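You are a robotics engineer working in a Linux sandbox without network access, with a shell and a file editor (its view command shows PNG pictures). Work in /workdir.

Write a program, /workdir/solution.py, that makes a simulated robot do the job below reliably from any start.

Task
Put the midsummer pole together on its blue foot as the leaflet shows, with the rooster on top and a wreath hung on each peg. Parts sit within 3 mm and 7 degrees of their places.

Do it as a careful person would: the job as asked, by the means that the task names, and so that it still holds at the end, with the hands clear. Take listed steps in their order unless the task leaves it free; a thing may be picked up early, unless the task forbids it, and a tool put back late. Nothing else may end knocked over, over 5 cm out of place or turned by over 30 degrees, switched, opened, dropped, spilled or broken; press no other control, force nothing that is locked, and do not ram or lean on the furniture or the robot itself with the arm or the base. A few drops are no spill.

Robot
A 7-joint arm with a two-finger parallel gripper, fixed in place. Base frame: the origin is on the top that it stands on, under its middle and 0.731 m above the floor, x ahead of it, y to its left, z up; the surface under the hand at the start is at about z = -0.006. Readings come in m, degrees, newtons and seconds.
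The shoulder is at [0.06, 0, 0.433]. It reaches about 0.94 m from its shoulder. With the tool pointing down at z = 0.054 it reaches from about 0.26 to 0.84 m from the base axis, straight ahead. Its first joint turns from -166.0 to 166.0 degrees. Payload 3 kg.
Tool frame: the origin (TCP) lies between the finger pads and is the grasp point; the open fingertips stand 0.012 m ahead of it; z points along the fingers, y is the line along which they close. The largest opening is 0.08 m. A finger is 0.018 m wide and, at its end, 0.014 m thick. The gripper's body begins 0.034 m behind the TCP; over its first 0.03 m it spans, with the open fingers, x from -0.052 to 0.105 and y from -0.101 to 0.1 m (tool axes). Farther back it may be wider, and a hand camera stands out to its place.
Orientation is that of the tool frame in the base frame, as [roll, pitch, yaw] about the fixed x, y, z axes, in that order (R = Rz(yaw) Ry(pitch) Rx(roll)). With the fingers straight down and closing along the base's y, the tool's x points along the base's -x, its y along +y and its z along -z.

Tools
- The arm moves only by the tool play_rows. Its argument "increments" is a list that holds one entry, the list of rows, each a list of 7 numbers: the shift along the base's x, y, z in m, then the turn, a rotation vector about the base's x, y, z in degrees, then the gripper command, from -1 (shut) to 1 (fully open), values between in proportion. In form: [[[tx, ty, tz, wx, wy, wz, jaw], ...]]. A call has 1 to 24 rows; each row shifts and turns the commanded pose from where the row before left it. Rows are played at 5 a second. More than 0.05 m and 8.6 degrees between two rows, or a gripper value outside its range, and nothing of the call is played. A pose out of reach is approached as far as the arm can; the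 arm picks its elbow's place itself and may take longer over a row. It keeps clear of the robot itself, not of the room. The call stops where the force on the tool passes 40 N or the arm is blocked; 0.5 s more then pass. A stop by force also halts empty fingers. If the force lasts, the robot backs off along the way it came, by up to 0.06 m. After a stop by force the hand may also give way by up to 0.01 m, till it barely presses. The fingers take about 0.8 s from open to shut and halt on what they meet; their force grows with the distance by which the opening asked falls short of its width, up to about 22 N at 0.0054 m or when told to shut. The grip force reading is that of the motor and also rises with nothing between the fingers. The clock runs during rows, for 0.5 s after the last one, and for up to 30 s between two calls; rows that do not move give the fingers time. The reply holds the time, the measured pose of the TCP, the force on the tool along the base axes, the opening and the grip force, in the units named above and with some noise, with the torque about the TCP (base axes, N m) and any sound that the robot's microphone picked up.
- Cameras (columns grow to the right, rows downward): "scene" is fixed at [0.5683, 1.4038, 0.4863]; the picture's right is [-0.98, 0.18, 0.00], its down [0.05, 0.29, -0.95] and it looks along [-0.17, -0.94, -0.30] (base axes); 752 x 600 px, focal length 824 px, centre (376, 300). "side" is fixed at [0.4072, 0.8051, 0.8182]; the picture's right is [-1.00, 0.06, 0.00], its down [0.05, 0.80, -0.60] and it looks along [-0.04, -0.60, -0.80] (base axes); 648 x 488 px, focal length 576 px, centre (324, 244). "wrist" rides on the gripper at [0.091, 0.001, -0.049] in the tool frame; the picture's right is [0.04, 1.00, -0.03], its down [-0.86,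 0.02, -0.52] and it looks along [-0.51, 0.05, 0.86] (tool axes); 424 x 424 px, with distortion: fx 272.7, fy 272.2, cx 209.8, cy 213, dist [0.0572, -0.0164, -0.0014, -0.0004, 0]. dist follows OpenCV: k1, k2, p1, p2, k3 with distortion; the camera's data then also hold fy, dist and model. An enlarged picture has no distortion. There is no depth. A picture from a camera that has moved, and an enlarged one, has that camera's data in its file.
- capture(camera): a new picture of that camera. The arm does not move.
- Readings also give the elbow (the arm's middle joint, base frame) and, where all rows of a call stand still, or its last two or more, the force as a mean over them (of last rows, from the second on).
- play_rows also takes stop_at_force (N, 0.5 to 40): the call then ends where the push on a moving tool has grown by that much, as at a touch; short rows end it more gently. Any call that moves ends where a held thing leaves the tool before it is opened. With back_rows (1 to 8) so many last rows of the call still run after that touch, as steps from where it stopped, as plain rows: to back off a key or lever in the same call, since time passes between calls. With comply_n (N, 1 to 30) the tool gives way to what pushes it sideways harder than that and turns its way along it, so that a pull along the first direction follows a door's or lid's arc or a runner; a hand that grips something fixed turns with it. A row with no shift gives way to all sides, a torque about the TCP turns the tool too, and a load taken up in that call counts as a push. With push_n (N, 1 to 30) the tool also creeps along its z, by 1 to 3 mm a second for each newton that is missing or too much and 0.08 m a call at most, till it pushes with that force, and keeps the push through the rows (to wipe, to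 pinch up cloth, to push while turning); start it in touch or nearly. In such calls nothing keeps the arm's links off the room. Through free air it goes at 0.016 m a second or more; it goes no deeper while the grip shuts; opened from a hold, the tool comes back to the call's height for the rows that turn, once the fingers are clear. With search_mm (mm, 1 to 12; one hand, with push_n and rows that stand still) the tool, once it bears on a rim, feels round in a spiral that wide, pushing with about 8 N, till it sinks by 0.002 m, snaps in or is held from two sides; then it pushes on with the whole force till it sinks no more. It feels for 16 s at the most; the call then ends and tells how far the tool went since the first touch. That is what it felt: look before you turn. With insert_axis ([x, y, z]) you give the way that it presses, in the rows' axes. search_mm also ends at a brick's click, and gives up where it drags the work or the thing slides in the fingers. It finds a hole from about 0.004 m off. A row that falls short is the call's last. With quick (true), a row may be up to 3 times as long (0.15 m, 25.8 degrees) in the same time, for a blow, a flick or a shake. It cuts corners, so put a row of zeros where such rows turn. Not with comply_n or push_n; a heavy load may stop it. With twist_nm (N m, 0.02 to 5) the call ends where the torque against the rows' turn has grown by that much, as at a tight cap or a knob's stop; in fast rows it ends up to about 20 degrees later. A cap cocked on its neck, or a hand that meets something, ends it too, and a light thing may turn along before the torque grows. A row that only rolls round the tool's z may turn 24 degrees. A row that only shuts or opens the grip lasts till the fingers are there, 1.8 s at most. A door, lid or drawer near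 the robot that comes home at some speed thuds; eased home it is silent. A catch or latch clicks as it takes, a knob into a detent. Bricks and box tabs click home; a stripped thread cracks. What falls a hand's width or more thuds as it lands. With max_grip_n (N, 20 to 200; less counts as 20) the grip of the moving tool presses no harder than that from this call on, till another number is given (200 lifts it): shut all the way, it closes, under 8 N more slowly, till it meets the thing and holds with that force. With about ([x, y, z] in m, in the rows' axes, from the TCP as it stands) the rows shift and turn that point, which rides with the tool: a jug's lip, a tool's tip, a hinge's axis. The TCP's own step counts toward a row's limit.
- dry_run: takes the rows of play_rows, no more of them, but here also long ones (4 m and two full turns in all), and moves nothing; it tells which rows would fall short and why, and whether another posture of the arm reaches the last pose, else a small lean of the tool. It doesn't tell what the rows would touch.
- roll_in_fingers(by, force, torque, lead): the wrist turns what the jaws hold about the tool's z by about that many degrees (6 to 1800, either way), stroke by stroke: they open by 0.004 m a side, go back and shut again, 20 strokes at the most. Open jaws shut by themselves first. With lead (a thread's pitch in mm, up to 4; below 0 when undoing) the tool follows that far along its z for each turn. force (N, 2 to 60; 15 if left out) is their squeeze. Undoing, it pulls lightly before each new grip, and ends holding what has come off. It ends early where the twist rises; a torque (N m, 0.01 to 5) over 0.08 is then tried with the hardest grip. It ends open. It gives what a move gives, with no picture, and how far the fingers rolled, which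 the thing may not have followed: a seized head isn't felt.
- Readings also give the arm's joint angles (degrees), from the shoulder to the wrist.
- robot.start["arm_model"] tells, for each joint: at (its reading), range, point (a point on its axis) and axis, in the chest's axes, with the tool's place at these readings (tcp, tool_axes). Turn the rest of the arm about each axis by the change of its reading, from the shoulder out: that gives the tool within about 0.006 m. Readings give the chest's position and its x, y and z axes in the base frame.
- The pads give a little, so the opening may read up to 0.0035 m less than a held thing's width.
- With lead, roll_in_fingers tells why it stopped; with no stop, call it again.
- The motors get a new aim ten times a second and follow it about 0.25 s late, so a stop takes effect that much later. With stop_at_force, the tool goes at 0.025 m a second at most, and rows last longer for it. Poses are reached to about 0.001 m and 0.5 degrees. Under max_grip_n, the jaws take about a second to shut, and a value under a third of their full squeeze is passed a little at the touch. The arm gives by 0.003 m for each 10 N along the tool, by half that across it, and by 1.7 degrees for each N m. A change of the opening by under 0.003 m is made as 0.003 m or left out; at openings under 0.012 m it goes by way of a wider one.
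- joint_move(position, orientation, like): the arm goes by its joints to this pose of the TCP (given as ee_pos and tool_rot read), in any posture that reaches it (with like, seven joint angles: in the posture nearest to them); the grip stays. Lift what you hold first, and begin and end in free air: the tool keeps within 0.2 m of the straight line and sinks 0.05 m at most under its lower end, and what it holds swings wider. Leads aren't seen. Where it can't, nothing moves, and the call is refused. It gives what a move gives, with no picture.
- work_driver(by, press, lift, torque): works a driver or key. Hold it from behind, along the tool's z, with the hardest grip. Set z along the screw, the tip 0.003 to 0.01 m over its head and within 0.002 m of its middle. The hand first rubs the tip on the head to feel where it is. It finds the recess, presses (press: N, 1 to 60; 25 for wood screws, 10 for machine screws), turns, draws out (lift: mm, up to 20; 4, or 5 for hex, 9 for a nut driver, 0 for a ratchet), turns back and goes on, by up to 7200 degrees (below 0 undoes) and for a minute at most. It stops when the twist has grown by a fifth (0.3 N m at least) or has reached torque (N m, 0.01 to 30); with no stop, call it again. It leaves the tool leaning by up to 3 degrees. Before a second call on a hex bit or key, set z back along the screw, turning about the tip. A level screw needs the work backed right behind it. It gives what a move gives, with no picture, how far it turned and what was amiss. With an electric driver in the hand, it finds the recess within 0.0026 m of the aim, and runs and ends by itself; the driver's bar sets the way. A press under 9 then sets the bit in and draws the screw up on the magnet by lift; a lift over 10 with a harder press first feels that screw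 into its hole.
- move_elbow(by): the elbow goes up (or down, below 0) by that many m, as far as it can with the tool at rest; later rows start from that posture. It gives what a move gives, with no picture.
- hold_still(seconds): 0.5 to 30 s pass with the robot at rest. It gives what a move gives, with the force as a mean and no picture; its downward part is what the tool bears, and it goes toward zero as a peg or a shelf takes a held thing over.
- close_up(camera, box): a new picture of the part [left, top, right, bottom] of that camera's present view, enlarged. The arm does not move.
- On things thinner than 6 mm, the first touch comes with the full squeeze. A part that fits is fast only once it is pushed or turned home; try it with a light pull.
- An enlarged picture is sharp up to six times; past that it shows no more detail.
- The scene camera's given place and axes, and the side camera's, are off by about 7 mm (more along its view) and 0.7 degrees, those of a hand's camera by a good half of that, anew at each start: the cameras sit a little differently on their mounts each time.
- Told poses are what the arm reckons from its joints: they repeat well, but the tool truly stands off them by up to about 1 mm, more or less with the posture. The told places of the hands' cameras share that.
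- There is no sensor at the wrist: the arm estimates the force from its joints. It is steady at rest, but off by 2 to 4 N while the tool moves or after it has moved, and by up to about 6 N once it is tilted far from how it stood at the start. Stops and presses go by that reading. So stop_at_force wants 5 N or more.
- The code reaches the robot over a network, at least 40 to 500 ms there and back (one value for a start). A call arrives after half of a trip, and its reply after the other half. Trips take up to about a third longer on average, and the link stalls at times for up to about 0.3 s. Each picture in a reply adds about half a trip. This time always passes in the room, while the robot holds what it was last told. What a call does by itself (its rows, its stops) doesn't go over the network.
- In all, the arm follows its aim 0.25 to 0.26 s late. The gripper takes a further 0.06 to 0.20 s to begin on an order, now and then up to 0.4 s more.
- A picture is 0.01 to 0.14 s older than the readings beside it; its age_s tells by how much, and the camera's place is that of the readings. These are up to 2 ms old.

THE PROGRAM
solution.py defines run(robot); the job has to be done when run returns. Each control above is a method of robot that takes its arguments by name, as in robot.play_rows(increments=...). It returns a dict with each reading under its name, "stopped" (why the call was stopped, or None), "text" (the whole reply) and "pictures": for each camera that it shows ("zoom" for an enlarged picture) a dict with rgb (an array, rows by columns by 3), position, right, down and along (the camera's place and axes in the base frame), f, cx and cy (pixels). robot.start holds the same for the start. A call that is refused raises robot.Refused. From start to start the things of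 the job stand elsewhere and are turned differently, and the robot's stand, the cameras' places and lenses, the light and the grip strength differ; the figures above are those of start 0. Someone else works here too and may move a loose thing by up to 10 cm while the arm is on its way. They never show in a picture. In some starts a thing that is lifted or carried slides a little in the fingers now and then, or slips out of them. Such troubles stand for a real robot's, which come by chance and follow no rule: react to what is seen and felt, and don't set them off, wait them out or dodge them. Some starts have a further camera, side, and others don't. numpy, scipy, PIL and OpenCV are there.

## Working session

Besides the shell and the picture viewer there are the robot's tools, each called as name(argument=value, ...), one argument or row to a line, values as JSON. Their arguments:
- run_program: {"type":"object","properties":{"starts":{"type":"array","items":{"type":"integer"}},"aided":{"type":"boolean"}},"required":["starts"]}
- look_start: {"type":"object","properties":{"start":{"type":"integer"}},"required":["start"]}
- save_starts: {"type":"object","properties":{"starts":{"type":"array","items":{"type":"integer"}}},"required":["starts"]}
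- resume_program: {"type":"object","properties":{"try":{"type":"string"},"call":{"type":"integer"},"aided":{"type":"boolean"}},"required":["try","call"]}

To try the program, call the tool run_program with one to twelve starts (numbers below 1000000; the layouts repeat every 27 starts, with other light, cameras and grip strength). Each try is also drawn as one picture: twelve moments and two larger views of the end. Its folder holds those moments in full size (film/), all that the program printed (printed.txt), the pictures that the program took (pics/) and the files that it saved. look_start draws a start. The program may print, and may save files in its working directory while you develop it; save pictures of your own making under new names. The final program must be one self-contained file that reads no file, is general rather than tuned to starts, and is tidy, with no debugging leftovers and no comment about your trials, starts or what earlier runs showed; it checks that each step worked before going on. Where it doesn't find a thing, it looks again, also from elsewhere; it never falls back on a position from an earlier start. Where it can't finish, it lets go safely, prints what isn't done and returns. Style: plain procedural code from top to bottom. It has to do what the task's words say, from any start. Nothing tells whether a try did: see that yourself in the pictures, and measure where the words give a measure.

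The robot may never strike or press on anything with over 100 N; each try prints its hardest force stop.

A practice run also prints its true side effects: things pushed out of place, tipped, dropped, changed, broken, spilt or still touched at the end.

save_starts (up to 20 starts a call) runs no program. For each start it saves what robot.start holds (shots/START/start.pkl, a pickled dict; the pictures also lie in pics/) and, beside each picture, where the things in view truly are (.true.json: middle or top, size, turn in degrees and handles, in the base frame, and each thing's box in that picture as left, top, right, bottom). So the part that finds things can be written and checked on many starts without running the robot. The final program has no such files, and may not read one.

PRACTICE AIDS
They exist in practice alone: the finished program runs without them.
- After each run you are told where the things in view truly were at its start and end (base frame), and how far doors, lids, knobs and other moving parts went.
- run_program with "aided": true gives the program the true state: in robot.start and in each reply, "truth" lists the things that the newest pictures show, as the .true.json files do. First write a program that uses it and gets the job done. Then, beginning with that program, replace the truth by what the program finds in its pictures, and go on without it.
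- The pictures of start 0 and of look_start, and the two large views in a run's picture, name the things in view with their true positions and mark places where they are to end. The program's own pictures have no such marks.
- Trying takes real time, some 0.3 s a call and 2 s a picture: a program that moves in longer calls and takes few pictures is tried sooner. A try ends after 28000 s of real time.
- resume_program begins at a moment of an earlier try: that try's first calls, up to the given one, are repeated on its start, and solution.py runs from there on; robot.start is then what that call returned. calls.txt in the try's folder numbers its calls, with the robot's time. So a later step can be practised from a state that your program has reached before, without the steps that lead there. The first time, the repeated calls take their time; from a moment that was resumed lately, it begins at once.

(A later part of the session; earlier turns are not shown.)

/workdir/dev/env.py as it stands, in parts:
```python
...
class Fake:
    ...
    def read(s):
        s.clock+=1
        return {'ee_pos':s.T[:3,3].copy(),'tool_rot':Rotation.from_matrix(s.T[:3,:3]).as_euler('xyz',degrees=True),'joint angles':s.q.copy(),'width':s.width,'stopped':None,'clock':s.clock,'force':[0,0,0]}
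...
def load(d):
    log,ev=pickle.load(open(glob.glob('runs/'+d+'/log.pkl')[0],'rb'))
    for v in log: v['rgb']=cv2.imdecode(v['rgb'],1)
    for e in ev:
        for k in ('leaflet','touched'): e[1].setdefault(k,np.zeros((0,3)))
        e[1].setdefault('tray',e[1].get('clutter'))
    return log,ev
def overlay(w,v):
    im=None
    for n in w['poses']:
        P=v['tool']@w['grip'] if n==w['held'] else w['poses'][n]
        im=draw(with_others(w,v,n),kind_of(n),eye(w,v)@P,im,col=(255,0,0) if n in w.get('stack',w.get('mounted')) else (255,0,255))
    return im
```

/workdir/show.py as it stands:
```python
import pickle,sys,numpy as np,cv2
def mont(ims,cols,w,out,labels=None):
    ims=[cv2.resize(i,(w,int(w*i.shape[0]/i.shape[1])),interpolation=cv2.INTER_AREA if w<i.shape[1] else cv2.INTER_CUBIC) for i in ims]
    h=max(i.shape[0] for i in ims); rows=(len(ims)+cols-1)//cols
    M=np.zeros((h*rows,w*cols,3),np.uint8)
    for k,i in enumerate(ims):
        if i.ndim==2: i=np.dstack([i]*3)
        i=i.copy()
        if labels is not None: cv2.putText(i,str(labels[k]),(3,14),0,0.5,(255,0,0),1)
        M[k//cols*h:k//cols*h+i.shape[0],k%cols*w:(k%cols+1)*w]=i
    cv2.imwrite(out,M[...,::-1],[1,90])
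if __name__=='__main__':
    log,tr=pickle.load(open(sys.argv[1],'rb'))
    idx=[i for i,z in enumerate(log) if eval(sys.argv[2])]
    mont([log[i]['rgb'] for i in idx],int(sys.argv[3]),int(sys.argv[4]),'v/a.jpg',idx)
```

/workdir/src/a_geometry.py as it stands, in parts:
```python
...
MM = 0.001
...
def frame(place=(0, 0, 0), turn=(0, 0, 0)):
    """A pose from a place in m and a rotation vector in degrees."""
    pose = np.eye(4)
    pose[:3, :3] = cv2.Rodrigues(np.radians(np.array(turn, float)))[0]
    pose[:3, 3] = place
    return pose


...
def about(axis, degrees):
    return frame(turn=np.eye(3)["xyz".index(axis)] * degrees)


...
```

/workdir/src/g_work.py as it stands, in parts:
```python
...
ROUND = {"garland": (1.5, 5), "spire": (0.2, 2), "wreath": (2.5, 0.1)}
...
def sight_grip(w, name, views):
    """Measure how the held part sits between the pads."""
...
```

```bash
cd /workdir && sed -n 1,300p src/g_work.py
```

```text
# ---------------------------------------------------------------- taking a part

# The turns about a part's own axis that a wide view doesn't tell apart.
SPINS = {"pole": range(0, 90, 18), "garland": range(0, 90, 10), "spire": range(0, 90, 18)}


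def refit(w, name, pose, views):
    """Measure a loose part; if it then stands flat on the board or the desk, take it to do so exactly."""
    pose, shares = measure(w, name, pose, views, (5, 5, 4, 3, 3, 8), (2, 1))
    lean = np.degrees(np.cross(pose[:3, 2], UP))
    if np.linalg.norm(lean) < 3:
        upright = turned(pose, middle_of(name, pose), lean)
        height = skin_of(name, upright)[:, 2].min() - w["ground"]
        for level in (0, -BOARD_THICKNESS):
            if abs(height - level) < 0.002:
                return measure(w, name, frame(UP * (level - height)) @ upright, views, (3, 3, 0.4, 0.1, 0.1, 5), (2, 1))
    return pose, shares


def locate(w, name):
    """Measure a loose part closely from two sides; returns the views."""
    kind, rough, views = kind_of(name), w["poses"][name], []
    for _ in range(2):
        go_and_face(w, name, skin_of(name, rough), 0.24 if kind in ("pole", "crossbar") else 0.18, views)
        views.append(take_view(w, "wrist", skin_of(name, rough), 0.035 if has_fallen(w, name) else 0.014))
    core, rests = coloured_core(kind)[1], RESTS[kind] if has_fallen(w, name) else []
    likely = [rough] + [pose for _, pose in candidates(w, kind, views, [carry(rough, core)[:2]], rests)]
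    guesses = [turned(pose, carry(pose, core), UP * angle) @ about("z", spin)
               for pose, angle, spin in product(likely, (0, 180), SPINS.get(kind, [0]))]
    trials = [measure(w, name, guess, views, (5, 5, 4, 3, 3, 8), (8, 4, 2, 1)) for guess in guesses]
    pose, shares = refit(w, name, max(trials, key=lambda trial: trial[1].mean())[0], views)
    if shares.min() < 0.33:
        del w["poses"][name]
        raise Trouble(f"the {name} is not where it was seen")
    w["poses"][name] = pose
    return views


def look_again(w, name, views):
    """Add a view of a loose part from where the hand is, and make sure that it is still there."""
    old = w["poses"][name]
    views.append(take_view(w, "wrist", skin_of(name, old)))
    pose, shares = refit(w, name, old, views)
    if shares[-1] < 0.3:
        del w["poses"][name]
        raise Trouble(f"the {name} has been moved")
    w["poses"][name] = pose
    return pose


def settle(w, goal):
    """Creep up on a pose till the readings say that the tool is there."""
    for _ in range(3):
        if np.all(apart(tool_pose(w), goal) < np.array([0.3 * MM, 0.25])):
            break
        glide(w, goal, 0.008)


def headroom(points):
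    """How far points can rise, up to 5 cm, before they come near the overhang of the robot's stand."""
    low, high = STAND_POINTS.min(0) - 0.014, STAND_POINTS.max(0) + 0.014
    under = np.all((points[:, :2] > low[:2]) & (points[:, :2] < high[:2]), axis=1)
    return (low[2] - points[under, 2]).min(initial=0.05)


def way_out(w, name):
    """The tool's poses by which a gripped part is lifted, and drawn out from under the stand if it lies there."""
    way, points = [tool_pose(w)], obstacles(w)
    way.append(frame(UP * headroom(skin_of(name, w["poses"][name]))) @ way[0])
    outside = [(-np.inf, way[1])]
    for distance, angle in product(np.arange(0, 0.12, 0.01), range(-90, 91, 15)):
        halfway, tool = (frame(about("z", angle)[:3, 0] * distance * share) @ way[1] for share in (0.5, 1))
        if headroom(skin_of(name, tool @ w["grip"])) == 0.05:
            if distance == 0:
                return way
            stops = [(pose, posture(w, pose)) for pose in (halfway, tool, at(0, 0, 60) @ tool)]
            if all(joints is not None for _, joints in stops):
                outside.append((min(room(w, *stop, points) for stop in stops) - 0.1 * distance, tool))
    return way + [max(outside, key=lambda entry: entry[0])[1]]


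def close_on(w, name, hold, width, rough=False):
    """Shut the fingers on a part, which they centre between them."""
    set_opening(w, 0)
    if not (0.004 if rough else width - 0.0045) < w["reading"]["width"] < width + 0.0025:
        raise Trouble(f"the fingers did not get the {name} squarely")
    change = inverse(tool_pose(w)) @ w["poses"][name] @ hold
    centred = frame(change[:3, 3] * (1, 0, 1), turn_between(np.eye(4), change) * (0, 1, 0))
    w["grip"] = w["first grip"] = centred @ inverse(hold)
    w["held"], w["held width"] = name, w["reading"]["width"]


def grasp(w, name, plan, views):
    """Bring the fingers round a loose part, looking at it again on the way, and shut them."""
    hold = inverse(w["poses"][name]) @ plan["take"]
    clear = max(skin_of(name, w["poses"][name])[:, 2].max() + 0.012, w["ground"] + 0.035)
    rise = frame(UP * min(0.05, clear - hand_heights(plan["take"], 0).min()))
    opening = opening_for(plan["take"], plan["width"], obstacles(w, but=name))
    w["failed grips"].append(plan["take"])
    set_opening(w, max(opening, 0.04))
    travel(w, rise @ plan["take"], wary=inside_board(w, middle_of(name, w["poses"][name])) < 0.02)
    tool = look_again(w, name, views) @ hold
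    set_opening(w, opening)
    glide(w, rise @ tool)
    try:
        if not glide(w, tool, 0.004, stop_at_force=7):
            settle(w, look_again(w, name, views) @ hold)
        elif apart(tool_pose(w), tool)[0] > 2.5 * MM:
            raise Trouble(f"the hand met something on its way to the {name}")
        close_on(w, name, hold, plan["width"], rough="shift" in plan)
    except Trouble:
        set_opening(w, opening)
        glide(w, rise @ tool, 0.006)
        raise
    w["failed grips"].pop()


def lift(w, name):
    """Lift the gripped part, and mark the holder that it leaves on the board."""
    if name not in ("garland", "crossbar", *w["picked"]):
        points = thinned(skin_of(name, w["poses"][name]), 5 * MM)
        points = points[points[:, 2] < w["ground"] + 0.02]
        w["fittings"] = np.vstack([w["fittings"], *[points + step for step in discs((0.008, 0), corners=6)]])
    w["picked"][name] = way_out(w, name)
    for tool in w["picked"][name][1:]:
        glide(w, tool, 0.006)


def set_down(w, way):
    """Set the held part down by a way out, gone backward."""
    name = w["held"]
    travel(w, way[-1])
    for tool in way[-2::-1]:
        glide(w, tool, 0.003, stop_at_force=7)
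    w["held"], w["poses"][name] = None, tool_pose(w) @ w["grip"]
    set_opening(w, released(w["held width"]))
    glide(w, way[1], 0.006)


def pick(w, name):
    """Grip a loose part so that it can be put on, and lift it; one that lies too awkwardly is moved first."""
    views = locate(w, name)
    plan = plan_grip(w, name)
    if plan["cost"] == np.inf:
        plan = plan_shift(w, name)
    if plan["cost"] == np.inf:
        del w["poses"][name]
        raise Trouble(f"there is no way to grip the {name}")
    grip, w["turn"] = inverse(plan["take"]) @ w["poses"][name], None
    grasp(w, name, plan, views)
    if "shift" in plan:
        lift(w, name)
        set_down(w, [frame(UP * rise) @ plan["shift"] @ w["picked"][name][0] for rise in (0, 0.05)])
        raise Trouble(f"the {name} had to be laid handier")
    w["grip"] = w["first grip"] = plan["swivel"] @ w["grip"]
    w["turn"] = inverse(seat_of(w, name) @ way_in(name)[-1]) @ plan["put"] @ plan["swivel"] @ grip
    lift(w, name)


def put_back(w):
    """Set the held part down where it was taken from, to take it another way next time."""
    way = w["picked"][w["held"]]
    w["failed grips"].append(way[0] if w["turn"] is None else tool_for(w, w["held"], way_in(w["held"])[-1]))
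    set_down(w, way)


def take_off(w, name):
    """Grip a part that sits badly and draw it off again."""
    hold, width = plan_regrip(w, name)
    tool = w["poses"][name] @ hold
    set_opening(w, width + 0.01)
    travel(w, tool @ at(0, 0, -45))
    try:
        glide(w, tool, 0.004, stop_at_force=7)
        close_on(w, name, hold, width)
    except Trouble:
        set_opening(w, width + 0.01)
        glide(w, tool @ at(0, 0, -45), 0.006)
        raise
    w["stack"].remove(name)
    w["turn"] = np.eye(4)
    if kind_of(name) == "wreath":
        glide(w, tool_for(w, name, way_in(name)[1]), 0.003)
        sight(w, name)
        settle(w, tool_for(w, name, way_in(name)[1]))
    glide(w, tool_for(w, name, clear_of_seat(name)), 0.003)


# ---------------------------------------------------------------- lining it up

# How far (degrees) a part that is held by round faces may have tipped, and spun about its own axis.
ROUND = {"garland": (1.5, 5), "spire": (0.2, 2), "wreath": (2.5, 0.1)}
# How a part may have slid between the pads: along x and z (mm), and about y (degrees).
SLIDES = [at(x, 0, z) @ about("y", angle) for x, z, angle in product((0, -6, 6), (0, -6, 6), (0, -12, 12))]


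def fit_stack(w, views, start, spread, reaches):
    """Fit the foot and what is on it to one view or two, from the given poses on.

    spread: the foot's shift (3) and turn, the pole's lean (2), the crossbar's tilt and turn, and the
    shift (3) and roll of the first of two cameras. Returns that camera's correction, and how well each view fits.
    """
    w["poses"].update(start)
    foot = start["foot"]
    entries = [{**with_others(w, view, name), "name": name, "eye": eye(w, view), "off": view is not views[-1]}
               for name in start for view in views]

    def fitted(x, name):
        pose = turned(inverse(foot) @ start[name], UP * 0.15, np.r_[0, x[6:8]] * (kind_of(name) in ("crossbar", "wreath")))
        pose = turned(pose, SEATS["pole"][1][:3, 3], np.r_[x[4:6], 0] * (name != "foot"))
        return foot @ frame(x[:3] * MM, UP * x[3]) @ pose

    def slack(x):
        return frame(x[8:11] * MM, UP * x[11])

    x, shares = fit_outline(entries, lambda x, entry: slack(x * entry["off"]) @ entry["eye"] @ fitted(x, entry["name"]),
                            spread, reaches)
    if shares.max() < 0.55:
        raise FootMoved("the foot is not where it was")
    w["poses"].update({name: fitted(x, name) for name in start})
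    return inverse(slack(x)), shares.reshape(-1, len(views)).max(0)


def sight_stack(w, name, views):
    """Correct the seat by the hand's camera and the fixed camera by the seat, or drop its view if that is blocked."""
    start = {other: w["inspected"][other] for other in w["stack"]}
    sway, reaches = (1, (8, 5, 3, 2, 1, 1)) if kind_of(name) == "wreath" else (0.25, (5, 3, 2, 1, 1))
    spread = [1, 1, 0.5, 0.3] + [sway] * 4 + [2.5, 2.5, 0.5, 0.2]
    fix, shares = fit_stack(w, views, start, spread, reaches)
    if shares[0] >= 0.55:
        w["fixes"]["scene"] = w["fixes"]["scene"] @ fix
    else:
        del views[0]
        fit_stack(w, views, start, spread, reaches)


def sight_grip(w, name, views):
    """Measure how the held part sits between the pads."""
    entries = [{**with_others(w, view, name), "eye": eye(w, view) @ view["tool"]} for view in views]
    tip, spin = ROUND.get(kind_of(name), (0.2, 0.5))
    guesses = [slide @ w["first grip"] for slide in SLIDES] + [w["first grip"] @ about("z", k * spin) for k in (-4, -2, 2, 4)]
    trials = []
    for guess in guesses:
        def grip(x):
            return frame(x[:3] * MM, x[3:6]) @ guess @ about("z", x[6])

        x, shares = fit_outline(entries, lambda x, entry: entry["eye"] @ grip(x),
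                                (1.5, 0.3, 1.5, tip, 2, tip, spin), (5, 3, 2, 1, 1))
        trials.append((shares[-1] + 0.5 * shares[:-1].sum() + 0.08 * (not trials), shares[-1], grip(x)))
        if len(trials) == 1 and shares[-1] > 0.65 and np.abs(x[:6]).max() < 2.5:
            break
    best = max(trials, key=lambda trial: trial[0])
    if best[1] < 0.35:
        raise Trouble(f"the {name} is askew in the fingers")
    w["grip"] = best[2]
    if best is not trials[0]:
        w["first grip"] = best[2]


def joint_views(w, name):
    """Pictures of the held part and of the place where it meets its seat."""
    bounds = ((-18, 18), (-18, 18), (-35, 25)) if SEATS[name][2] else ((-28, 28), (-30, 18), (-20, 35))
    joint = carry(seat_of(w, name) @ at(0, 0, SEATS[name][2]), block(*bounds) * MM)
    points = np.vstack([joint, skin_of(name, tool_pose(w) @ w["grip"])])
    return [take_view(w, camera, points) for camera in w["cameras"]]


def sight(w, name):
    """Measure the seat and the held part; once more if that has slid and so hides other things."""
    views = joint_views(w, name)
    for _ in range(2):
        before = w["grip"]
        sight_stack(w, name, views)
        sight_grip(w, name, views)
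        if np.all(apart(before, w["grip"]) < np.array([3 * MM, 4])):
            break


def tool_for(w, name, stage):
    """The tool's pose that has the held part at a stage of its way in."""
    return seat_of(w, name) @ stage @ w["turn"] @ inverse(w["grip"])


def line_up(w, name):
    """Bring the held part to just before its seat, measuring both till they are in line."""
    entry, clear = way_in(name)[0], clear_of_seat(name)
    hides_seat = kind_of(name) not in ("garland", "wreath")
    besides = [tool_for(w, name, clear) @ at(0, y, 0) for y in ((35, -35, 0) if hides_seat else (0,))]
    travel(w, next((tool for tool in besides[:-1] if route_to(w, tool)), besides[-1]))
    sight(w, name)
    glide(w, tool_for(w, name, clear), 0.01)
    for _ in range(3):
        settle(w, tool_for(w, name, entry))
        sight(w, name)
        if apart(tool_pose(w), tool_for(w, name, entry))[0] < 1.5 * MM:
            break
    settle(w, tool_for(w, name, entry))
```

```bash
cd /workdir && sed -n 300,550p src/g_work.py; cat dev/sub.py dev/drops.py
```

```text
# ---------------------------------------------------------------- putting it on

# Where (mm) to try next when a part catches on an edge.
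NUDGES = [(0, 0)] * 2 + [*discs((0.6, 0), corners=6)[:, :2], *discs((1.2, 0), corners=8)[:, :2]]


def short_of_seat(w, name):
    """How far (mm) the held part still is above its place."""
    return (inverse(seat_of(w, name)) @ tool_pose(w) @ w["grip"])[2, 3] / MM


def ease_down(w, name, height, stride):
    """Lower the held part to a height (mm) over its place, or onto that; tells whether it got there."""
    for nudge in NUDGES:
        goal = frame(UP * (height - short_of_seat(w, name)) * MM) @ tool_pose(w)
        if not glide(w, goal, stride * MM, stop_at_force=6.5):
            return height > 0
        caught = short_of_seat(w, name)
        if caught < 2.5:
            return True
        glide(w, tool_for(w, name, at(0, 0, caught + 2)), MM)
        if not any(nudge):
            sight(w, name)
        settle(w, tool_for(w, name, at(*nudge, caught + 2)))
    return False


def slide_on(w, name):
    """Lower the held part onto its seat, slowly past each edge, and press it home."""
    depth = SEATS[name][2]
    on = ease_down(w, name, depth - 4, 0.8)
    if on and name == "garland" and ease_down(w, name, SHOULDER_OF_POLE + 4, 2.5):
        sight(w, name)
        settle(w, tool_for(w, name, at(0, 0, SHOULDER_OF_POLE + 4)))
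        if not ease_down(w, name, SHOULDER_OF_POLE - 3, 0.8):
            return
    if not (on and ease_down(w, name, 3, 2.5) and ease_down(w, name, -5, 0.8)):
        glide(w, tool_for(w, name, clear_of_seat(name)), 0.004)
        raise FootMoved(f"the {name} did not go on")
    play(w, [(0, 0, -MM, 0, 0, 0)] * 4 + [np.zeros(6)] * 2 + [(0, 0, 1.8 * MM, 0, 0, 0)] * 2)


def hang(w, name):
    """Pass the held wreath over its peg's head and lower it onto the peg."""
    for stage in way_in(name)[1:]:
        glide(w, tool_for(w, name, stage), 0.003)
    settle(w, tool_for(w, name, way_in(name)[-1]))


def let_go(w):
    name, w["held"] = w["held"], None
    w["poses"][name] = tool_pose(w) @ w["grip"]
    w["stack"].append(name)
    set_opening(w, released(w["held width"]))
    glide(w, tool_pose(w) @ at(0, 0, -45), 0.006)


# ---------------------------------------------------------------- checking the work

# How far each part may be from its place: sideways and up (mm), tilted and turned (degrees).
PLAY = {"pole": (0.5, 0.3, 0.15, 0.3), "garland": (1, 1, 1, 4), "crossbar": (1, 1, 0.7, 3),
        "spire": (0.7, 1, 0.3, 3), "rooster": (1, 1, 1, 5), "wreath": (3, 2, 3, 5)}


def place_of(w, name):
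    return seat_of(w, name) @ RESTS[kind_of(name)][0][0]


def misplacement(w, name):
    """How far (mm and degrees) a part is from its place."""
    pose = inverse(place_of(w, name)) @ w["poses"][name]
    if kind_of(name) == "wreath":
        return np.linalg.norm(pose[:3, 3]) / MM, np.degrees(np.arccos(min(1, abs(pose[2, 2]))))
    return np.linalg.norm(pose[:3, 3]) / MM, min(apart(pose, turn)[1] for turn in ALIKE[name])


def sits_well(w, name):
    """Whether a part is within the tolerance: well within it, unless it has been put on anew twice."""
    return np.all(misplacement(w, name) < np.array([2.5, 5] if w["tries"].count(name) < 2 else [3, 7]))


def wrong_ways(name):
    """How a part may have come to sit on its seat, other than as it should."""
    if kind_of(name) == "wreath":
        return [at(0, y, 0) @ about("z", angle) @ about("x", 90) for y, angle in product((-6, 3), (0, -20, 20))]
    spins = {"garland": range(10, 90, 10), "rooster": range(15, 360, 15)}.get(name, [])
    return [at(0, 0, z) for z in range(5, SEATS[name][2] + 3, 5)] + [about("z", angle) for angle in spins]


def stack_up(w):
    """Take all that is on the foot to be just in its place."""
    for name in w["stack"][1:]:
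        w["poses"][name] = place_of(w, name)


def inspect(w, name):
    """Look at a part on the foot from two sides and measure all that are on it; tells how well each fits."""
    own, views = skin_of(name, w["poses"][name]), []
    whole = np.vstack([skin_of(other, w["poses"][other]) for other in w["stack"]])
    for _ in range(2):
        go_and_face(w, name, own, 0.22, views)
        if not views and not w["held"]:
            set_opening(w, 0.08)
        views += [take_view(w, "wrist", points, 0.012) for points in (whole, own)]
    stack_up(w)
    start, seen = {other: w["poses"][other] for other in w["stack"]}, {}
    fix, shares = fit_stack(w, views[::2], start, (3, 3, 0.3, 2, 1, 1, 1, 1, 0.8, 0.8, 0.8, 0.1), (8, 5, 3, 2, 1, 1))
    if shares.min() < 0.45:
        raise FootMoved("the foot was moved between two looks")
    for view in views[:2]:
        view["told"] = view["told"] @ fix
    for other in w["stack"][1:]:
        aside, up, tilt, turn = PLAY[kind_of(other)]
        pictures, spread = views[other == name::2], (aside, aside, up, tilt, tilt, turn)
        trials = [measure(w, other, w["poses"][other], pictures, spread)]
        if other == name and trials[0][1].mean() < 0.55:
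            trials += [measure(w, name, seat_of(w, name) @ way, pictures, spread) for way in wrong_ways(name)]
        if other != "pole" or name == "pole":
            w["poses"][other], seen[other] = max(trials, key=lambda trial: trial[1].mean() + 0.04 * (trial is trials[0]))
    w["inspected"] = dict(w["poses"])
    return seen


def straighten(w, name):
    """Square up a part, and the pole under it, by shutting the fingers on it where it should be."""
    stack_up(w)
    hold, width = plan_regrip(w, name)
    tool = w["poses"][name] @ hold
    opening = width + np.clip(hand_gaps(tool, width, obstacles(w, but=name))[0], 0.01, 0.024)
    set_opening(w, opening)
    travel(w, tool @ at(0, 0, -45))
    if not glide(w, tool, 0.004, stop_at_force=7):
        set_opening(w, 0)
        set_opening(w, opening)
    glide(w, tool @ at(0, 0, -45), 0.006)


def check(w, name):
    """Make sure that a part sits as it should, and that the loose ones on top still do."""
    seen = inspect(w, name)
    for other in w["done"][4:]:
        if seen[other].max() > 0 and not (seen[other].max() > 0.4 and sits_well(w, other)):
            w["done"].remove(other)
    if seen[name].mean() < 0.4:
        w["stack"].remove(name)
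        del w["poses"][name]
        raise Trouble(f"the {name} is not on its seat")
    if not sits_well(w, name):
        w["tries"].append(name)
        take_off(w, name)
        raise Trouble(f"the {name} did not sit well")
    if len(w["done"]) == len(SEATS) - 1 and w["tries"].count("straighten") < 2:
        for part, limit, handle in (("crossbar", 3.5, "crossbar"), ("pole", 0.7, "rooster")):
            if misplacement(w, part)[1] > limit:
                w["tries"].append("straighten")
                straighten(w, handle)
                raise Trouble(f"the {part} was not straight")
    w["done"].append(name)
    w["failed grips"] = []


# ---------------------------------------------------------------- the job

def mount(w, name):
    """Put one part on, going on from wherever it is now, and check the result."""
    if name not in w["poses"]:
        take_stock(w)
    if name not in w["poses"]:
        if name not in w["picked"]:
            raise Trouble(f"the {name} was not found")
        w["poses"][name] = place_of(w, name)
        w["stack"].append(name)
    if name not in w["stack"]:
        if not w["held"]:
            if name == "crossbar":
                choose_facing(w)
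            w["inspected"] = dict(w["poses"])
            pick(w, name)
        line_up(w, name)
        (slide_on if SEATS[name][2] else hang)(w, name)
        let_go(w)
    check(w, name)


def find_foot_again(w):
    """Follow the foot, with what stands on it, to where it has been moved."""
    glide(w, above(w, tool_pose(w), SAFE_HEIGHT), 0.02)
    views = []
    for _ in range(3):
        go_and_face(w, "foot", w["poses"]["foot"][None, :3, 3], 0.42, views)
        views.append(take_view(w, "wrist"))
    follow_foot(w, views)
    inspect(w, "foot")


def next_step(w):
    if not w["cameras"]:
        get_bearings(w)
    elif w["foot lost"]:
        find_foot_again(w)
        w["foot lost"] = False
    elif w["held"] and (w["fumbles"] >= 3 or w["turn"] is None):
        put_back(w)
    else:
        mount(w, w["held"] or next(name for name in SEATS if name not in w["done"]))


def withdraw(w):
    """Set down what is still held and take the hand up, clear of the work."""
    try:
        if w["held"]:
            put_back(w)
        travel(w, above(w, tool_pose(w), SAFE_HEIGHT + 0.09))
    except Trouble:
        if w["held"]:
            w["held"] = None
            glide(w, frame(UP * (w["ground"] - tool_pose(w)[2, 3])) @ tool_pose(w), 0.004, stop_at_force=7)
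            set_opening(w, released(w["held width"]))
        glide(w, above(w, tool_pose(w), SAFE_HEIGHT), 0.01)


def new_world(robot):
    """All that the program knows, as it stands at the start."""
    start = robot.start
    return {"robot": robot, "reading": start, "opening": 0.08, "chance": np.random.default_rng(0),
            "mount": inverse(pose_read(start)) @ told_pose(start["pictures"]["wrist"]),
            "fixes": {"scene": np.eye(4), "wrist": np.eye(4)}, "cameras": [],
            "leaflet": np.zeros((0, 3)), "tray": np.zeros((0, 3)), "touched": np.zeros((0, 3)),
            "ground": 0.0, "poses": {}, "held": None, "stack": ["foot"], "done": [],
            "picked": {}, "tries": [], "failed grips": [], "fumbles": 0, "foot lost": False}


def run(robot):
    w, troubles = new_world(robot), 0
    while len(w["done"]) < len(SEATS) and troubles < 14:
        try:
            next_step(w)
            w["fumbles"] = 0
        except (Trouble, robot.Refused) as trouble:
            print(f"Trying again: {trouble}.")
            troubles += 1
            w["foot lost"] |= isinstance(trouble, FootMoved)
            w["fumbles"] = w["fumbles"] + 1 if w["held"] else 0
    withdraw(w)
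    missing = [name for name in SEATS if name not in w["done"]]
    print(f"Not done: the {', the '.join(missing)}." if missing else "The midsummer pole is put together.")
def sub(f,a,b,n=1):
    s=open(f).read(); assert s.count(a)==n,(f,a,s.count(a)); open(f,'w').write(s.replace(a,b))
A,B,C,L,E,P,G=['src/'+f+'.py' for f in 'a_geometry b_vision c_arm d_look e_survey f_plan g_work'.split()]; H='dev/hooks.py'
_run2=run
def run(robot):
    rng=np.random.default_rng(int(abs(np.sum(robot.start['ee_pos']))*1e4)+SEED)
    DROP.extend(rng.choice(PARTS,COUNT,replace=False).tolist()); print('drops:',DROP)
    _run2(robot)
```

```bash
cd /workdir && cat dev/hooks.py dev/env.py dev/t16.py; ls runs/023_start9 runs/023_start9/pics | head -30; ls runs/023_start9/pics | wc -l
```

```text
import pickle,time
np.set_printoptions(precision=2,suppress=True,linewidth=200)
NAMES={'pole foot':'foot','leafy pole':'pole','spoked garland':'garland','leafy crossbar':'crossbar','pole spire':'spire','gilt rooster':'rooster','flower wreath':'wreath'}
def truepose(t):
    k=NAMES[t['name']]; c=np.array(t['centre'])
    T=frame(c)@about('z',t['yaw'])
    if k=='wreath': return T@about('x',90)
    return T@at(*dict(foot=(0,0,-20),pole=(0,0,-81.5),garland=(0,0,-7),crossbar=(0,11,-7.5),spire=(0,0,-31.5),rooster=(0.7,0,-21))[k])
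def trueposes(things):
    out={};ws=0
    for t in things:
        if t['name'] in NAMES:
            n=NAMES[t['name']]
            if n=='wreath': n=['first','second'][ws]+' wreath'; ws+=1
            out[n]=truepose(t)
    return out
import traceback
D=dict(log=[],w=None,stack=[],truth={},events=[])
def world_copy(w): return {k:(dict(v) if isinstance(v,dict) else list(v) if isinstance(v,list) else v) for k,v in w.items() if k not in('robot','reading')}|{'reading':{k:w['reading'][k] for k in('ee_pos','tool_rot','width','clock','joint angles')}}
def truth_now(w):
    if 'truth' not in w['robot'].start: return {}
    new=trueposes(w['robot'].capture(camera='scene')['truth'])
    if 'first wreath' in new and 'second wreath' not in new: del new['first wreath']
    D['truth'].update(new); return D['truth']
def err(w,n):
    if n not in w['poses']: return 'unknown'
    P=tool_pose(w)@w['grip'] if n==w['held'] else w['poses'][n]; k=kind_of(n)
    c=[T for m,T in D['truth'].items() if kind_of(m)==k]
    if not c: return str(middle_of(n,P)*1000)
    T=min(c,key=lambda T:apart(T,P)[0]); T=min((T@a for a in ALIKE[k]),key=lambda T:apart(T,P)[1])
    return '%s %s'%(((middle_of(n,P)-middle_of(n,T))*1000).round(1),turn_between(T,P).round(1))
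def wrap(fn,after=None,before=None):
    f=globals()[fn]
    def g(w,*a,**k):
        D['w']=w; D['stack'].append(fn+(':'+a[0] if a and isinstance(a[0],str) else '')); t=time.process_time()
        b=before(w,*a) if before else None
        try: r=f(w,*a,**k)
        finally: D['stack'].pop()
        if after: after(w,r,b,time.process_time()-t,*a)
        return r
    globals()[fn]=g
def _tv(w,v,b,t,*a):
    v['id']=len(D['log'])
    D['log'].append({**v,'rgb':cv2.imencode('.jpg',v['rgb'],[1,97,cv2.IMWRITE_JPEG_SAMPLING_FACTOR,0x111111])[1],'tag':'/'.join(D['stack']),'wide':len(a)<2})
wrap('take_view',_tv)
def event(fn):
    def b(w,*a):
        a=[[v['id'] for v in x] if isinstance(x,list) and x and isinstance(x[0],dict) else {c:v['id'] for c,v in x.items()} if isinstance(x,dict) else x for x in a]
        D['events'].append((fn,world_copy(w),a,dict(D['truth']))); return world_copy(w)
    return b
def clk(w): return '[%.0f]'%w['reading']['clock']
def _gb(w,r,b,t):
    truth_now(w); print(clk(w),'bearings',w['cameras'],'fix',w['fixes']['wrist'][:3,3]*1000,turn_between(np.eye(4),w['fixes']['wrist']),'foot',err(w,'foot'),'cpu %.0f'%t)
wrap('get_bearings',_gb)
wrap('calibrate',None,event('calibrate'))
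def _rec(w,r,b,t,*a):
    truth_now(w); print(clk(w),'recognise',r,'cpu %.0f'%t,' '.join(n[:3]+err(w,n).split(']')[0]+']' for n in w['poses']))
wrap('recognise',_rec,event('recognise'))
def _loc(w,r,b,t,n,*a):
    truth_now(w); print(clk(w),'locate',n,err(w,n),D['sh'],'up %.2f low %.1f'%(w['poses'][n][2,2],1000*(skin_of(n,w['poses'][n])[:,2].min()-w['ground'])),'cpu %.0f'%t)
wrap('locate',_loc)
def _rf(w,r,b,t,*a): D['sh']=r[1]
wrap('refit',_rf,event('refit'))
def _la(w,r,b,t,n,*a):
    if D['sh'].min()<0.55: print(clk(w),'  again',err(w,n),D['sh'])
wrap('look_again',_la)
def desc(T): return 'h%d t%d'%((np.degrees(np.arctan2(T[0,1],-T[1,1]))-np.degrees(np.arctan2(T[1,3],T[0,3]-0.06)))%360, np.round(np.degrees(np.arctan2(T[2,0],-T[2,2]))))
def _pg(w,r,b,t,n,*a):
    if 'choose_facing' not in D['stack'] and 'plan_shift:'+n not in D['stack']: print(clk(w),'  plan %.1f'%r['cost'],*((desc(r['take']),desc(r['put']),(inverse(w['poses'][n])@r['take'])[:3,3]*1000) if 'take' in r else ()),'cpu %.0f'%t)
wrap('plan_grip',_pg); wrap('choose_facing',lambda w,r,b,t:print('facing cpu %.0f'%t))
wrap('plan_shift',lambda w,r,b,t,n:print(clk(w),'  shift %.1f'%r['cost'],desc(r['take']) if 'take' in r else '','cpu %.0f'%t))
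wrap('plan_regrip',lambda w,r,b,t,n:print(clk(w),'  regrip',desc(w['poses'][n]@r[0]),r[0][:3,3]*1000,'cpu %.0f'%t))
DROP=[]
def _pk(w,r,b,t,n,*a):
    truth_now(w); print(clk(w),'  picked, width %.1f'%(1000*w['held width']),err(w,n))
    if n in DROP:
        DROP.remove(n); rng=np.random.default_rng(int(w['reading']['clock']*1000))
        to=w['poses']['foot'][:3,3]-tool_pose(w)[:3,3]; to[2]=0
        for _ in range(10):
            T=frame(to*rng.uniform(0,0.3)+np.r_[rng.normal(0,0.015,2),rng.uniform(0,0.06)])@tool_pose(w)@frame(turn=rng.normal(0,12,3))
            if posture(w,T) is not None and room(w,T,posture(w,T),obstacles(w))>0.01: travel(w,T); break
        print('DROP',n); w['held']=None; set_opening(w,w['held width']+0.025); w['held']=n; set_opening(w,0); print('did not fall')
wrap('pick',_pk)
def r1(v): return str(np.round(v,1)+0).replace('  ',' ')
def _fs(w,r,b,t,*a): D['ss']=' st%s%s'%(r1(D['x'][:10]),r[1])
wrap('fit_stack',_fs); wrap('sight_stack',None,event('sight_stack'))
_fo=fit_outline
def fit_outline(*a):
    r=_fo(*a); D.setdefault('fo',[]).append(r[1]); D['x']=r[0]; return r
def _sg(w,r,b,t,n,views):
    g0,g1=b['grip'],w['grip']; print(clk(w),'  e%d'%(len(D['events'])-1),'grip',r1((g1[:3,3]-g0[:3,3])*1000),r1(turn_between(g0,g1)),len(D['fo']),max(D['fo'],key=np.mean),D.pop('ss',''),'at',r1((inverse(seat_of(w,n))@tool_pose(w)@g1)[:3,3]*1000))
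wrap('sight_grip',_sg,lambda w,*a:(D.update(fo=[]),event('sight_grip')(w,*a))[1])
def _in(w,r,b,t,n,*a):
    tr=truth_now(w); print(clk(w),'  e%d'%(len(D['events'])-1),'inspect',n,'err',err(w,n),' '.join('%s%s'%(m[:2],sh)+('%.1f/%.0f'%misplacement(w,m) if m!='foot' else '') for m,sh in r.items()))
    if tr: print('      true:',' '.join('%s%s%d'%(m[:2],((inverse(frame(tr['foot'][:3,3]-w['poses']['foot'][:3,3])@w['poses']['foot'])@tr[m])[:3,3]*1000).round(0).astype(int),turn_between(w['poses']['foot']@RESTS[kind_of(m)][0][0],tr[m])[2]) for m in tr if m!='foot' and (kind_of(m)==kind_of(n) or n=='second wreath')))
wrap('inspect',_in,event('inspect')); wrap('line_up')
def _note(w,r):
    for k in r:
        if 'sound' in k or 'heard' in k: print('     SOUND',r['clock'],r[k])
    if r['stopped']: print('     stop',r['clock'],r['stopped'][:16] if 'changed' in r['stopped'] else r['stopped'],r['force'],r1((inverse(seat_of(w,w['held']))@pose_read(r)@w['grip'])[:3,3]*1000) if w['held'] else '')
wrap('note',None,_note)
_run=run
def run(robot):
    if 'truth' in robot.start: D['truth']=trueposes(robot.start['truth'])
    import io,contextlib,sys
    out=io.StringIO()
    with contextlib.redirect_stdout(out):
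        try: _run(robot)
        except Exception: traceback.print_exc(file=sys.stdout)
    open('out.txt','w').write(out.getvalue())
    print('\n'.join(l for l in out.getvalue().splitlines() if (l[0] not in '[ ' and not l.startswith('facing')) or 'SOUND' in l))
    pickle.dump((D['log'],D['events']),open('log.pkl','wb'))
import glob
for f in sorted(glob.glob('/workdir/src/*.py')): exec(compile(open(f).read(),f,'exec'))
import pickle,time,sys
from show import mont
np.set_printoptions(precision=2,suppress=True,linewidth=200)
def draw(view,kind,pose,im=None,k=2,col=(255,0,0)):
    s=outline(view,kind,pose,view.get('others',[]))
    if im is None: im=cv2.resize(view['rgb'],None,fx=k,fy=k,interpolation=cv2.INTER_CUBIC)
    for p in pixels(view,carry(pose,s[:,:3])): cv2.circle(im,tuple((((p+0.5)*k-0.5)*16).astype(int)),24,col,-1,cv2.LINE_AA,4)
    return im
import json,os
NAMES={'pole foot':'foot','leafy pole':'pole','spoked garland':'garland','leafy crossbar':'crossbar','pole spire':'spire','gilt rooster':'rooster','flower wreath':'wreath'}
def truepose(t):
    k=NAMES[t['name']]; c=np.array(t['centre'])
    T=frame(c)@about('z',t['yaw'])
    if k=='wreath': return T@about('x',90)
    return T@at(*dict(foot=(0,0,-20),pole=(0,0,-81.5),garland=(0,0,-7),crossbar=(0,11,-7.5),spire=(0,0,-31.5),rooster=(0.7,0,-21))[k])
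def trueposes(things):
    out={};ws=0
    for t in things:
        if t['name'] in NAMES:
            n=NAMES[t['name']]
            if n=='wreath': n=['first','second'][ws]+' wreath'; ws+=1
            out[n]=truepose(t)
    return out
def shot(s):
    st=pickle.load(open(f'shots/{s}/start.pkl','rb'))
    best={}
    for c in ('scene','side'):
        p=trueposes(json.load(open(f'shots/{s}/pics/000_{c}.true.json'))['things'])
        if len(p)>len(best): best=p
    return st,best
class Fake:
    class Refused(Exception): pass
    def __init__(s,st): s.start=st; s.T=pose_read(st); s.q=np.array(st['joint angles'],float); s.width=0.08; s.clock=0; s.n=0
    def read(s):
        s.clock+=1
        return {'ee_pos':s.T[:3,3].copy(),'tool_rot':Rotation.from_matrix(s.T[:3,:3]).as_euler('xyz',degrees=True),'joint angles':s.q.copy(),'width':s.width,'stopped':None,'clock':s.clock,'force':[0,0,0]}
    def joint_move(s,position,orientation,like):
        s.T=pose_read({'ee_pos':position,'tool_rot':orientation}); s.q=np.array(like); s.n+=1; return s.read()
def fake_world(s,poses=None):
    st,tr=shot(s); r=Fake(st); tr=poses or tr
    w=dict(robot=r,reading=st,opening=0.08,held=None,grip=None,clutter=np.zeros((0,3)),poses=tr,ground=tr['foot'][2,3],mount=inverse(pose_read(st))@told_pose(st['pictures']['wrist']),fixes={c:np.eye(4) for c in st['pictures']})
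    w.update({'leaflet':np.zeros((0,3)),'tray':np.zeros((0,3)),'touched':np.zeros((0,3)),'stack':['foot'],'failed grips':[],'fittings':np.zeros((0,3)),'chance':np.random.default_rng(0)})
    P=np.array([p[:2,3] for p in tr.values()]); m=P.mean(0); u=np.linalg.svd(P-m)[2][0]; q=(P-m)@u; w['strip']=(m+u*q.min(),m+u*q.max())
    return w
def put(w,T):
    r=w['robot']; r.T=T; r.q=posture(w,T); w['reading']=r.read()
def load(d):
    log,ev=pickle.load(open(glob.glob('runs/'+d+'/log.pkl')[0],'rb'))
    for v in log: v['rgb']=cv2.imdecode(v['rgb'],1)
    for e in ev:
        for k in ('leaflet','touched'): e[1].setdefault(k,np.zeros((0,3)))
        e[1].setdefault('tray',e[1].get('clutter'))
    return log,ev
def overlay(w,v):
    im=None
    for n in w['poses']:
        P=v['tool']@w['grip'] if n==w['held'] else w['poses'][n]
        im=draw(with_others(w,v,n),kind_of(n),eye(w,v)@P,im,col=(255,0,0) if n in w.get('stack',w.get('mounted')) else (255,0,255))
    return im
# replay sightings
exec(open('dev/env.py').read())
_fo=fit_outline; FO=[]
def fit_outline(*a):
    r=_fo(*a); FO.append(r); return r
def r1(v): return str(np.round(v,1)+0).replace('  ',' ')
for d,names in DD:
    log,ev=load(d); cur=None
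    for i,(fn,w,a,tr) in enumerate(ev):
        if fn=='refit': base=w; cur=None
        if fn not in('sight_seat','sight_stack') or a[0] not in names: continue
        if cur is None: cur=w; cur['inspected']=dict(base['poses'])
        views=[dict(log[j]) for j in (a[1].values() if isinstance(a[1],dict) else a[1])]
        def joint_views(*a): return views
        g0=cur['grip']; FO.clear(); t=time.time()
        try: sight(cur,a[0])
        except Trouble as e: print(e)
        g1=cur['grip']; st=[r for r in FO if len(r[0])==12][-1]; gs=[r for r in FO if len(r[0])==7]
        print(d[9:],i,a[0][:3],r1(st[0]),st[1].reshape(-1,len(views)).max(0),'grip',r1((g1-g0)[:3,3]*1000),r1(turn_between(g0,g1)),len(gs),gs[0][1],max((g[1] for g in gs),key=np.mean),'%.0fs'%(time.time()-t))
runs/023_start9:
calls.txt
film
film.png
log.pkl
out.txt
pics
printed.txt
solution.py

runs/023_start9/pics:
000_scene.json
000_scene.png
000_side.json
000_side.png
000_wrist.json
000_wrist.png
002_zoom.json
002_zoom.png
005_zoom.json
005_zoom.png
009_zoom.json
009_zoom.png
010_zoom.json
010_zoom.png
016_zoom.json
016_zoom.png
017_zoom.json
017_zoom.png
023_zoom.json
382
```

```bash
cd /workdir && cat > dev/t13.py <<'EOF'
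exec(open('dev/env.py').read())
log,ev=load('023_start9')
ims=[]
for i,(fn,w,a,tr) in enumerate(ev):
    if fn=='sight_grip' and a[0]=='rooster':
        print(i,a)
        if len(ims)<6:
            for j in a[1]: ims.append(overlay(w,log[j]))
import inspect as I
print(I.signature(mont))
ims=[cv2.resize(m,(500,420)) for m in ims]
while len(ims)<6: ims.append(ims[0]*0)
cv2.imwrite('v/a.jpg',np.vstack([np.hstack(ims[0::2][:3]),np.hstack(ims[1::2][:3])])[...,::-1])
EOF
python3 - < dev/t13.py
```

```text
63 ['rooster', [117, 118]]
65 ['rooster', [119, 120]]
67 ['rooster', [121, 122]]
69 ['rooster', [123, 124]]
74 ['rooster', [129, 130]]
76 ['rooster', [131, 132]]
78 ['rooster', [133, 134]]
(ims, cols, w, out, labels=None)
```

View /workdir/v/a.jpg

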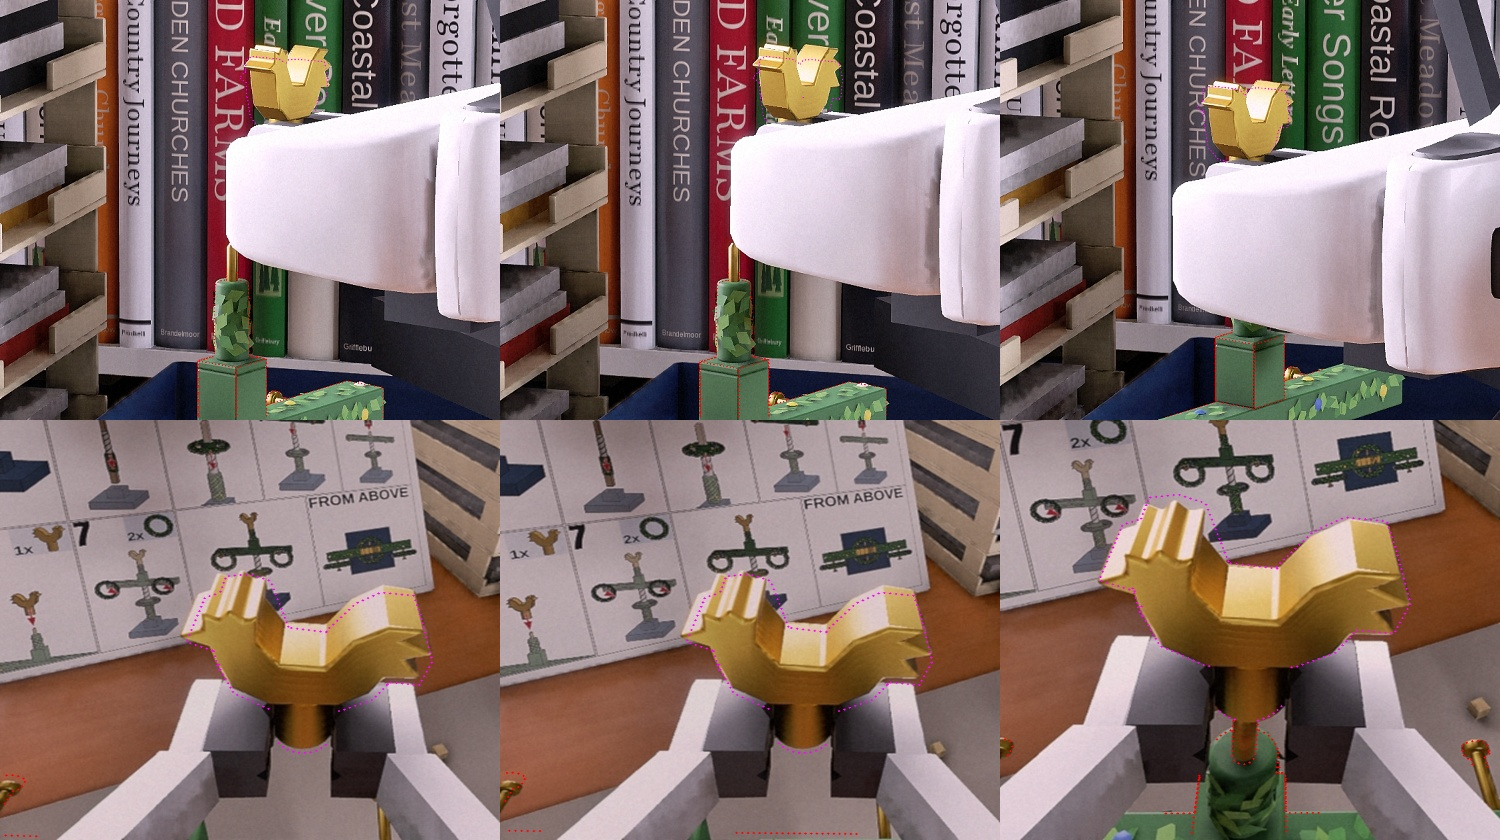

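```bash
cd /workdir && cat > dev/t13.py <<'EOF'
exec(open('dev/env.py').read())
log,ev=load('023_start9')
ims=[]
_fo=fit_outline; FO=[]
def fit_outline(*a):
    r=_fo(*a); FO.append(r); return r
for i in (63,67,74):
    fn,w,a,tr=ev[i]
    views=[log[j] for j in a[1]]
    for rr in ((0.2,0.5),(0.2,2),(2,3)):
        ROUND['rooster']=rr; FO.clear(); ww=dict(w)
        try: sight_grip(ww,'rooster',views)
        except Trouble as e: print(e)
        print(i,rr,FO[0],max((f[1] for f in FO),key=lambda s:s[-1]))
        if rr[1]==2:
            x=FO[0][0]; ww['grip']=frame(x[:3]*MM,x[3:6])@w['first grip']@about('z',x[6])
            ims.append(overlay(ww,views[-1]))
cv2.imwrite('v/a.jpg',np.hstack([cv2.resize(m,(848,848)) for m in ims[1:]])[...,::-1])
EOF
python3 - < dev/t13.py
```

```text
the rooster is askew in the fingers
63 (0.2, 0.5) (array([ 4.08, -0.06, -1.24,  0.05,  1.16, -0.04,  0.27]), array([0.62, 0.33])) [0.6  0.33]
the rooster is askew in the fingers
63 (0.2, 2) (array([ 4.09, -0.07, -1.24,  0.01,  1.11, -0.02,  0.61]), array([0.61, 0.33])) [0.16 0.37]
the rooster is askew in the fingers
63 (2, 3) (array([ 4.27,  0.13, -1.3 , -0.15,  0.99, -1.01,  1.53]), array([0.65, 0.31])) [0.18 0.42]
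the rooster is askew in the fingers
67 (0.2, 0.5) (array([ 3.91,  0.04, -1.19,  0.06,  1.42, -0.03,  0.42]), array([0.63, 0.32])) [0.16 0.35]
the rooster is askew in the fingers
67 (0.2, 2) (array([ 3.9 ,  0.03, -1.2 ,  0.01,  1.38,  0.  ,  0.92]), array([0.64, 0.32])) [0.17 0.35]
the rooster is askew in the fingers
67 (2, 3) (array([ 3.93,  0.08, -1.22, -0.06,  1.3 , -0.17,  0.98]), array([0.65, 0.32])) [0.13 0.41]
the rooster is askew in the fingers
74 (0.2, 0.5) (array([ 4.04, -0.34, -1.42,  0.13, -0.49, -0.12,  0.68]), array([0.59, 0.31])) [0.35 0.42]
the rooster is askew in the fingers
74 (0.2, 2) (array([ 3.96, -0.4 , -1.26,  0.04,  0.22, -0.1 ,  1.65]), array([0.6, 0.3])) [0.36 0.42]
the rooster is askew in the fingers
74 (2, 3) (array([ 4.33, -0.09, -1.54,  0.89, -0.09, -1.48,  0.67]), array([0.64, 0.29])) [0.18 0.37]
```

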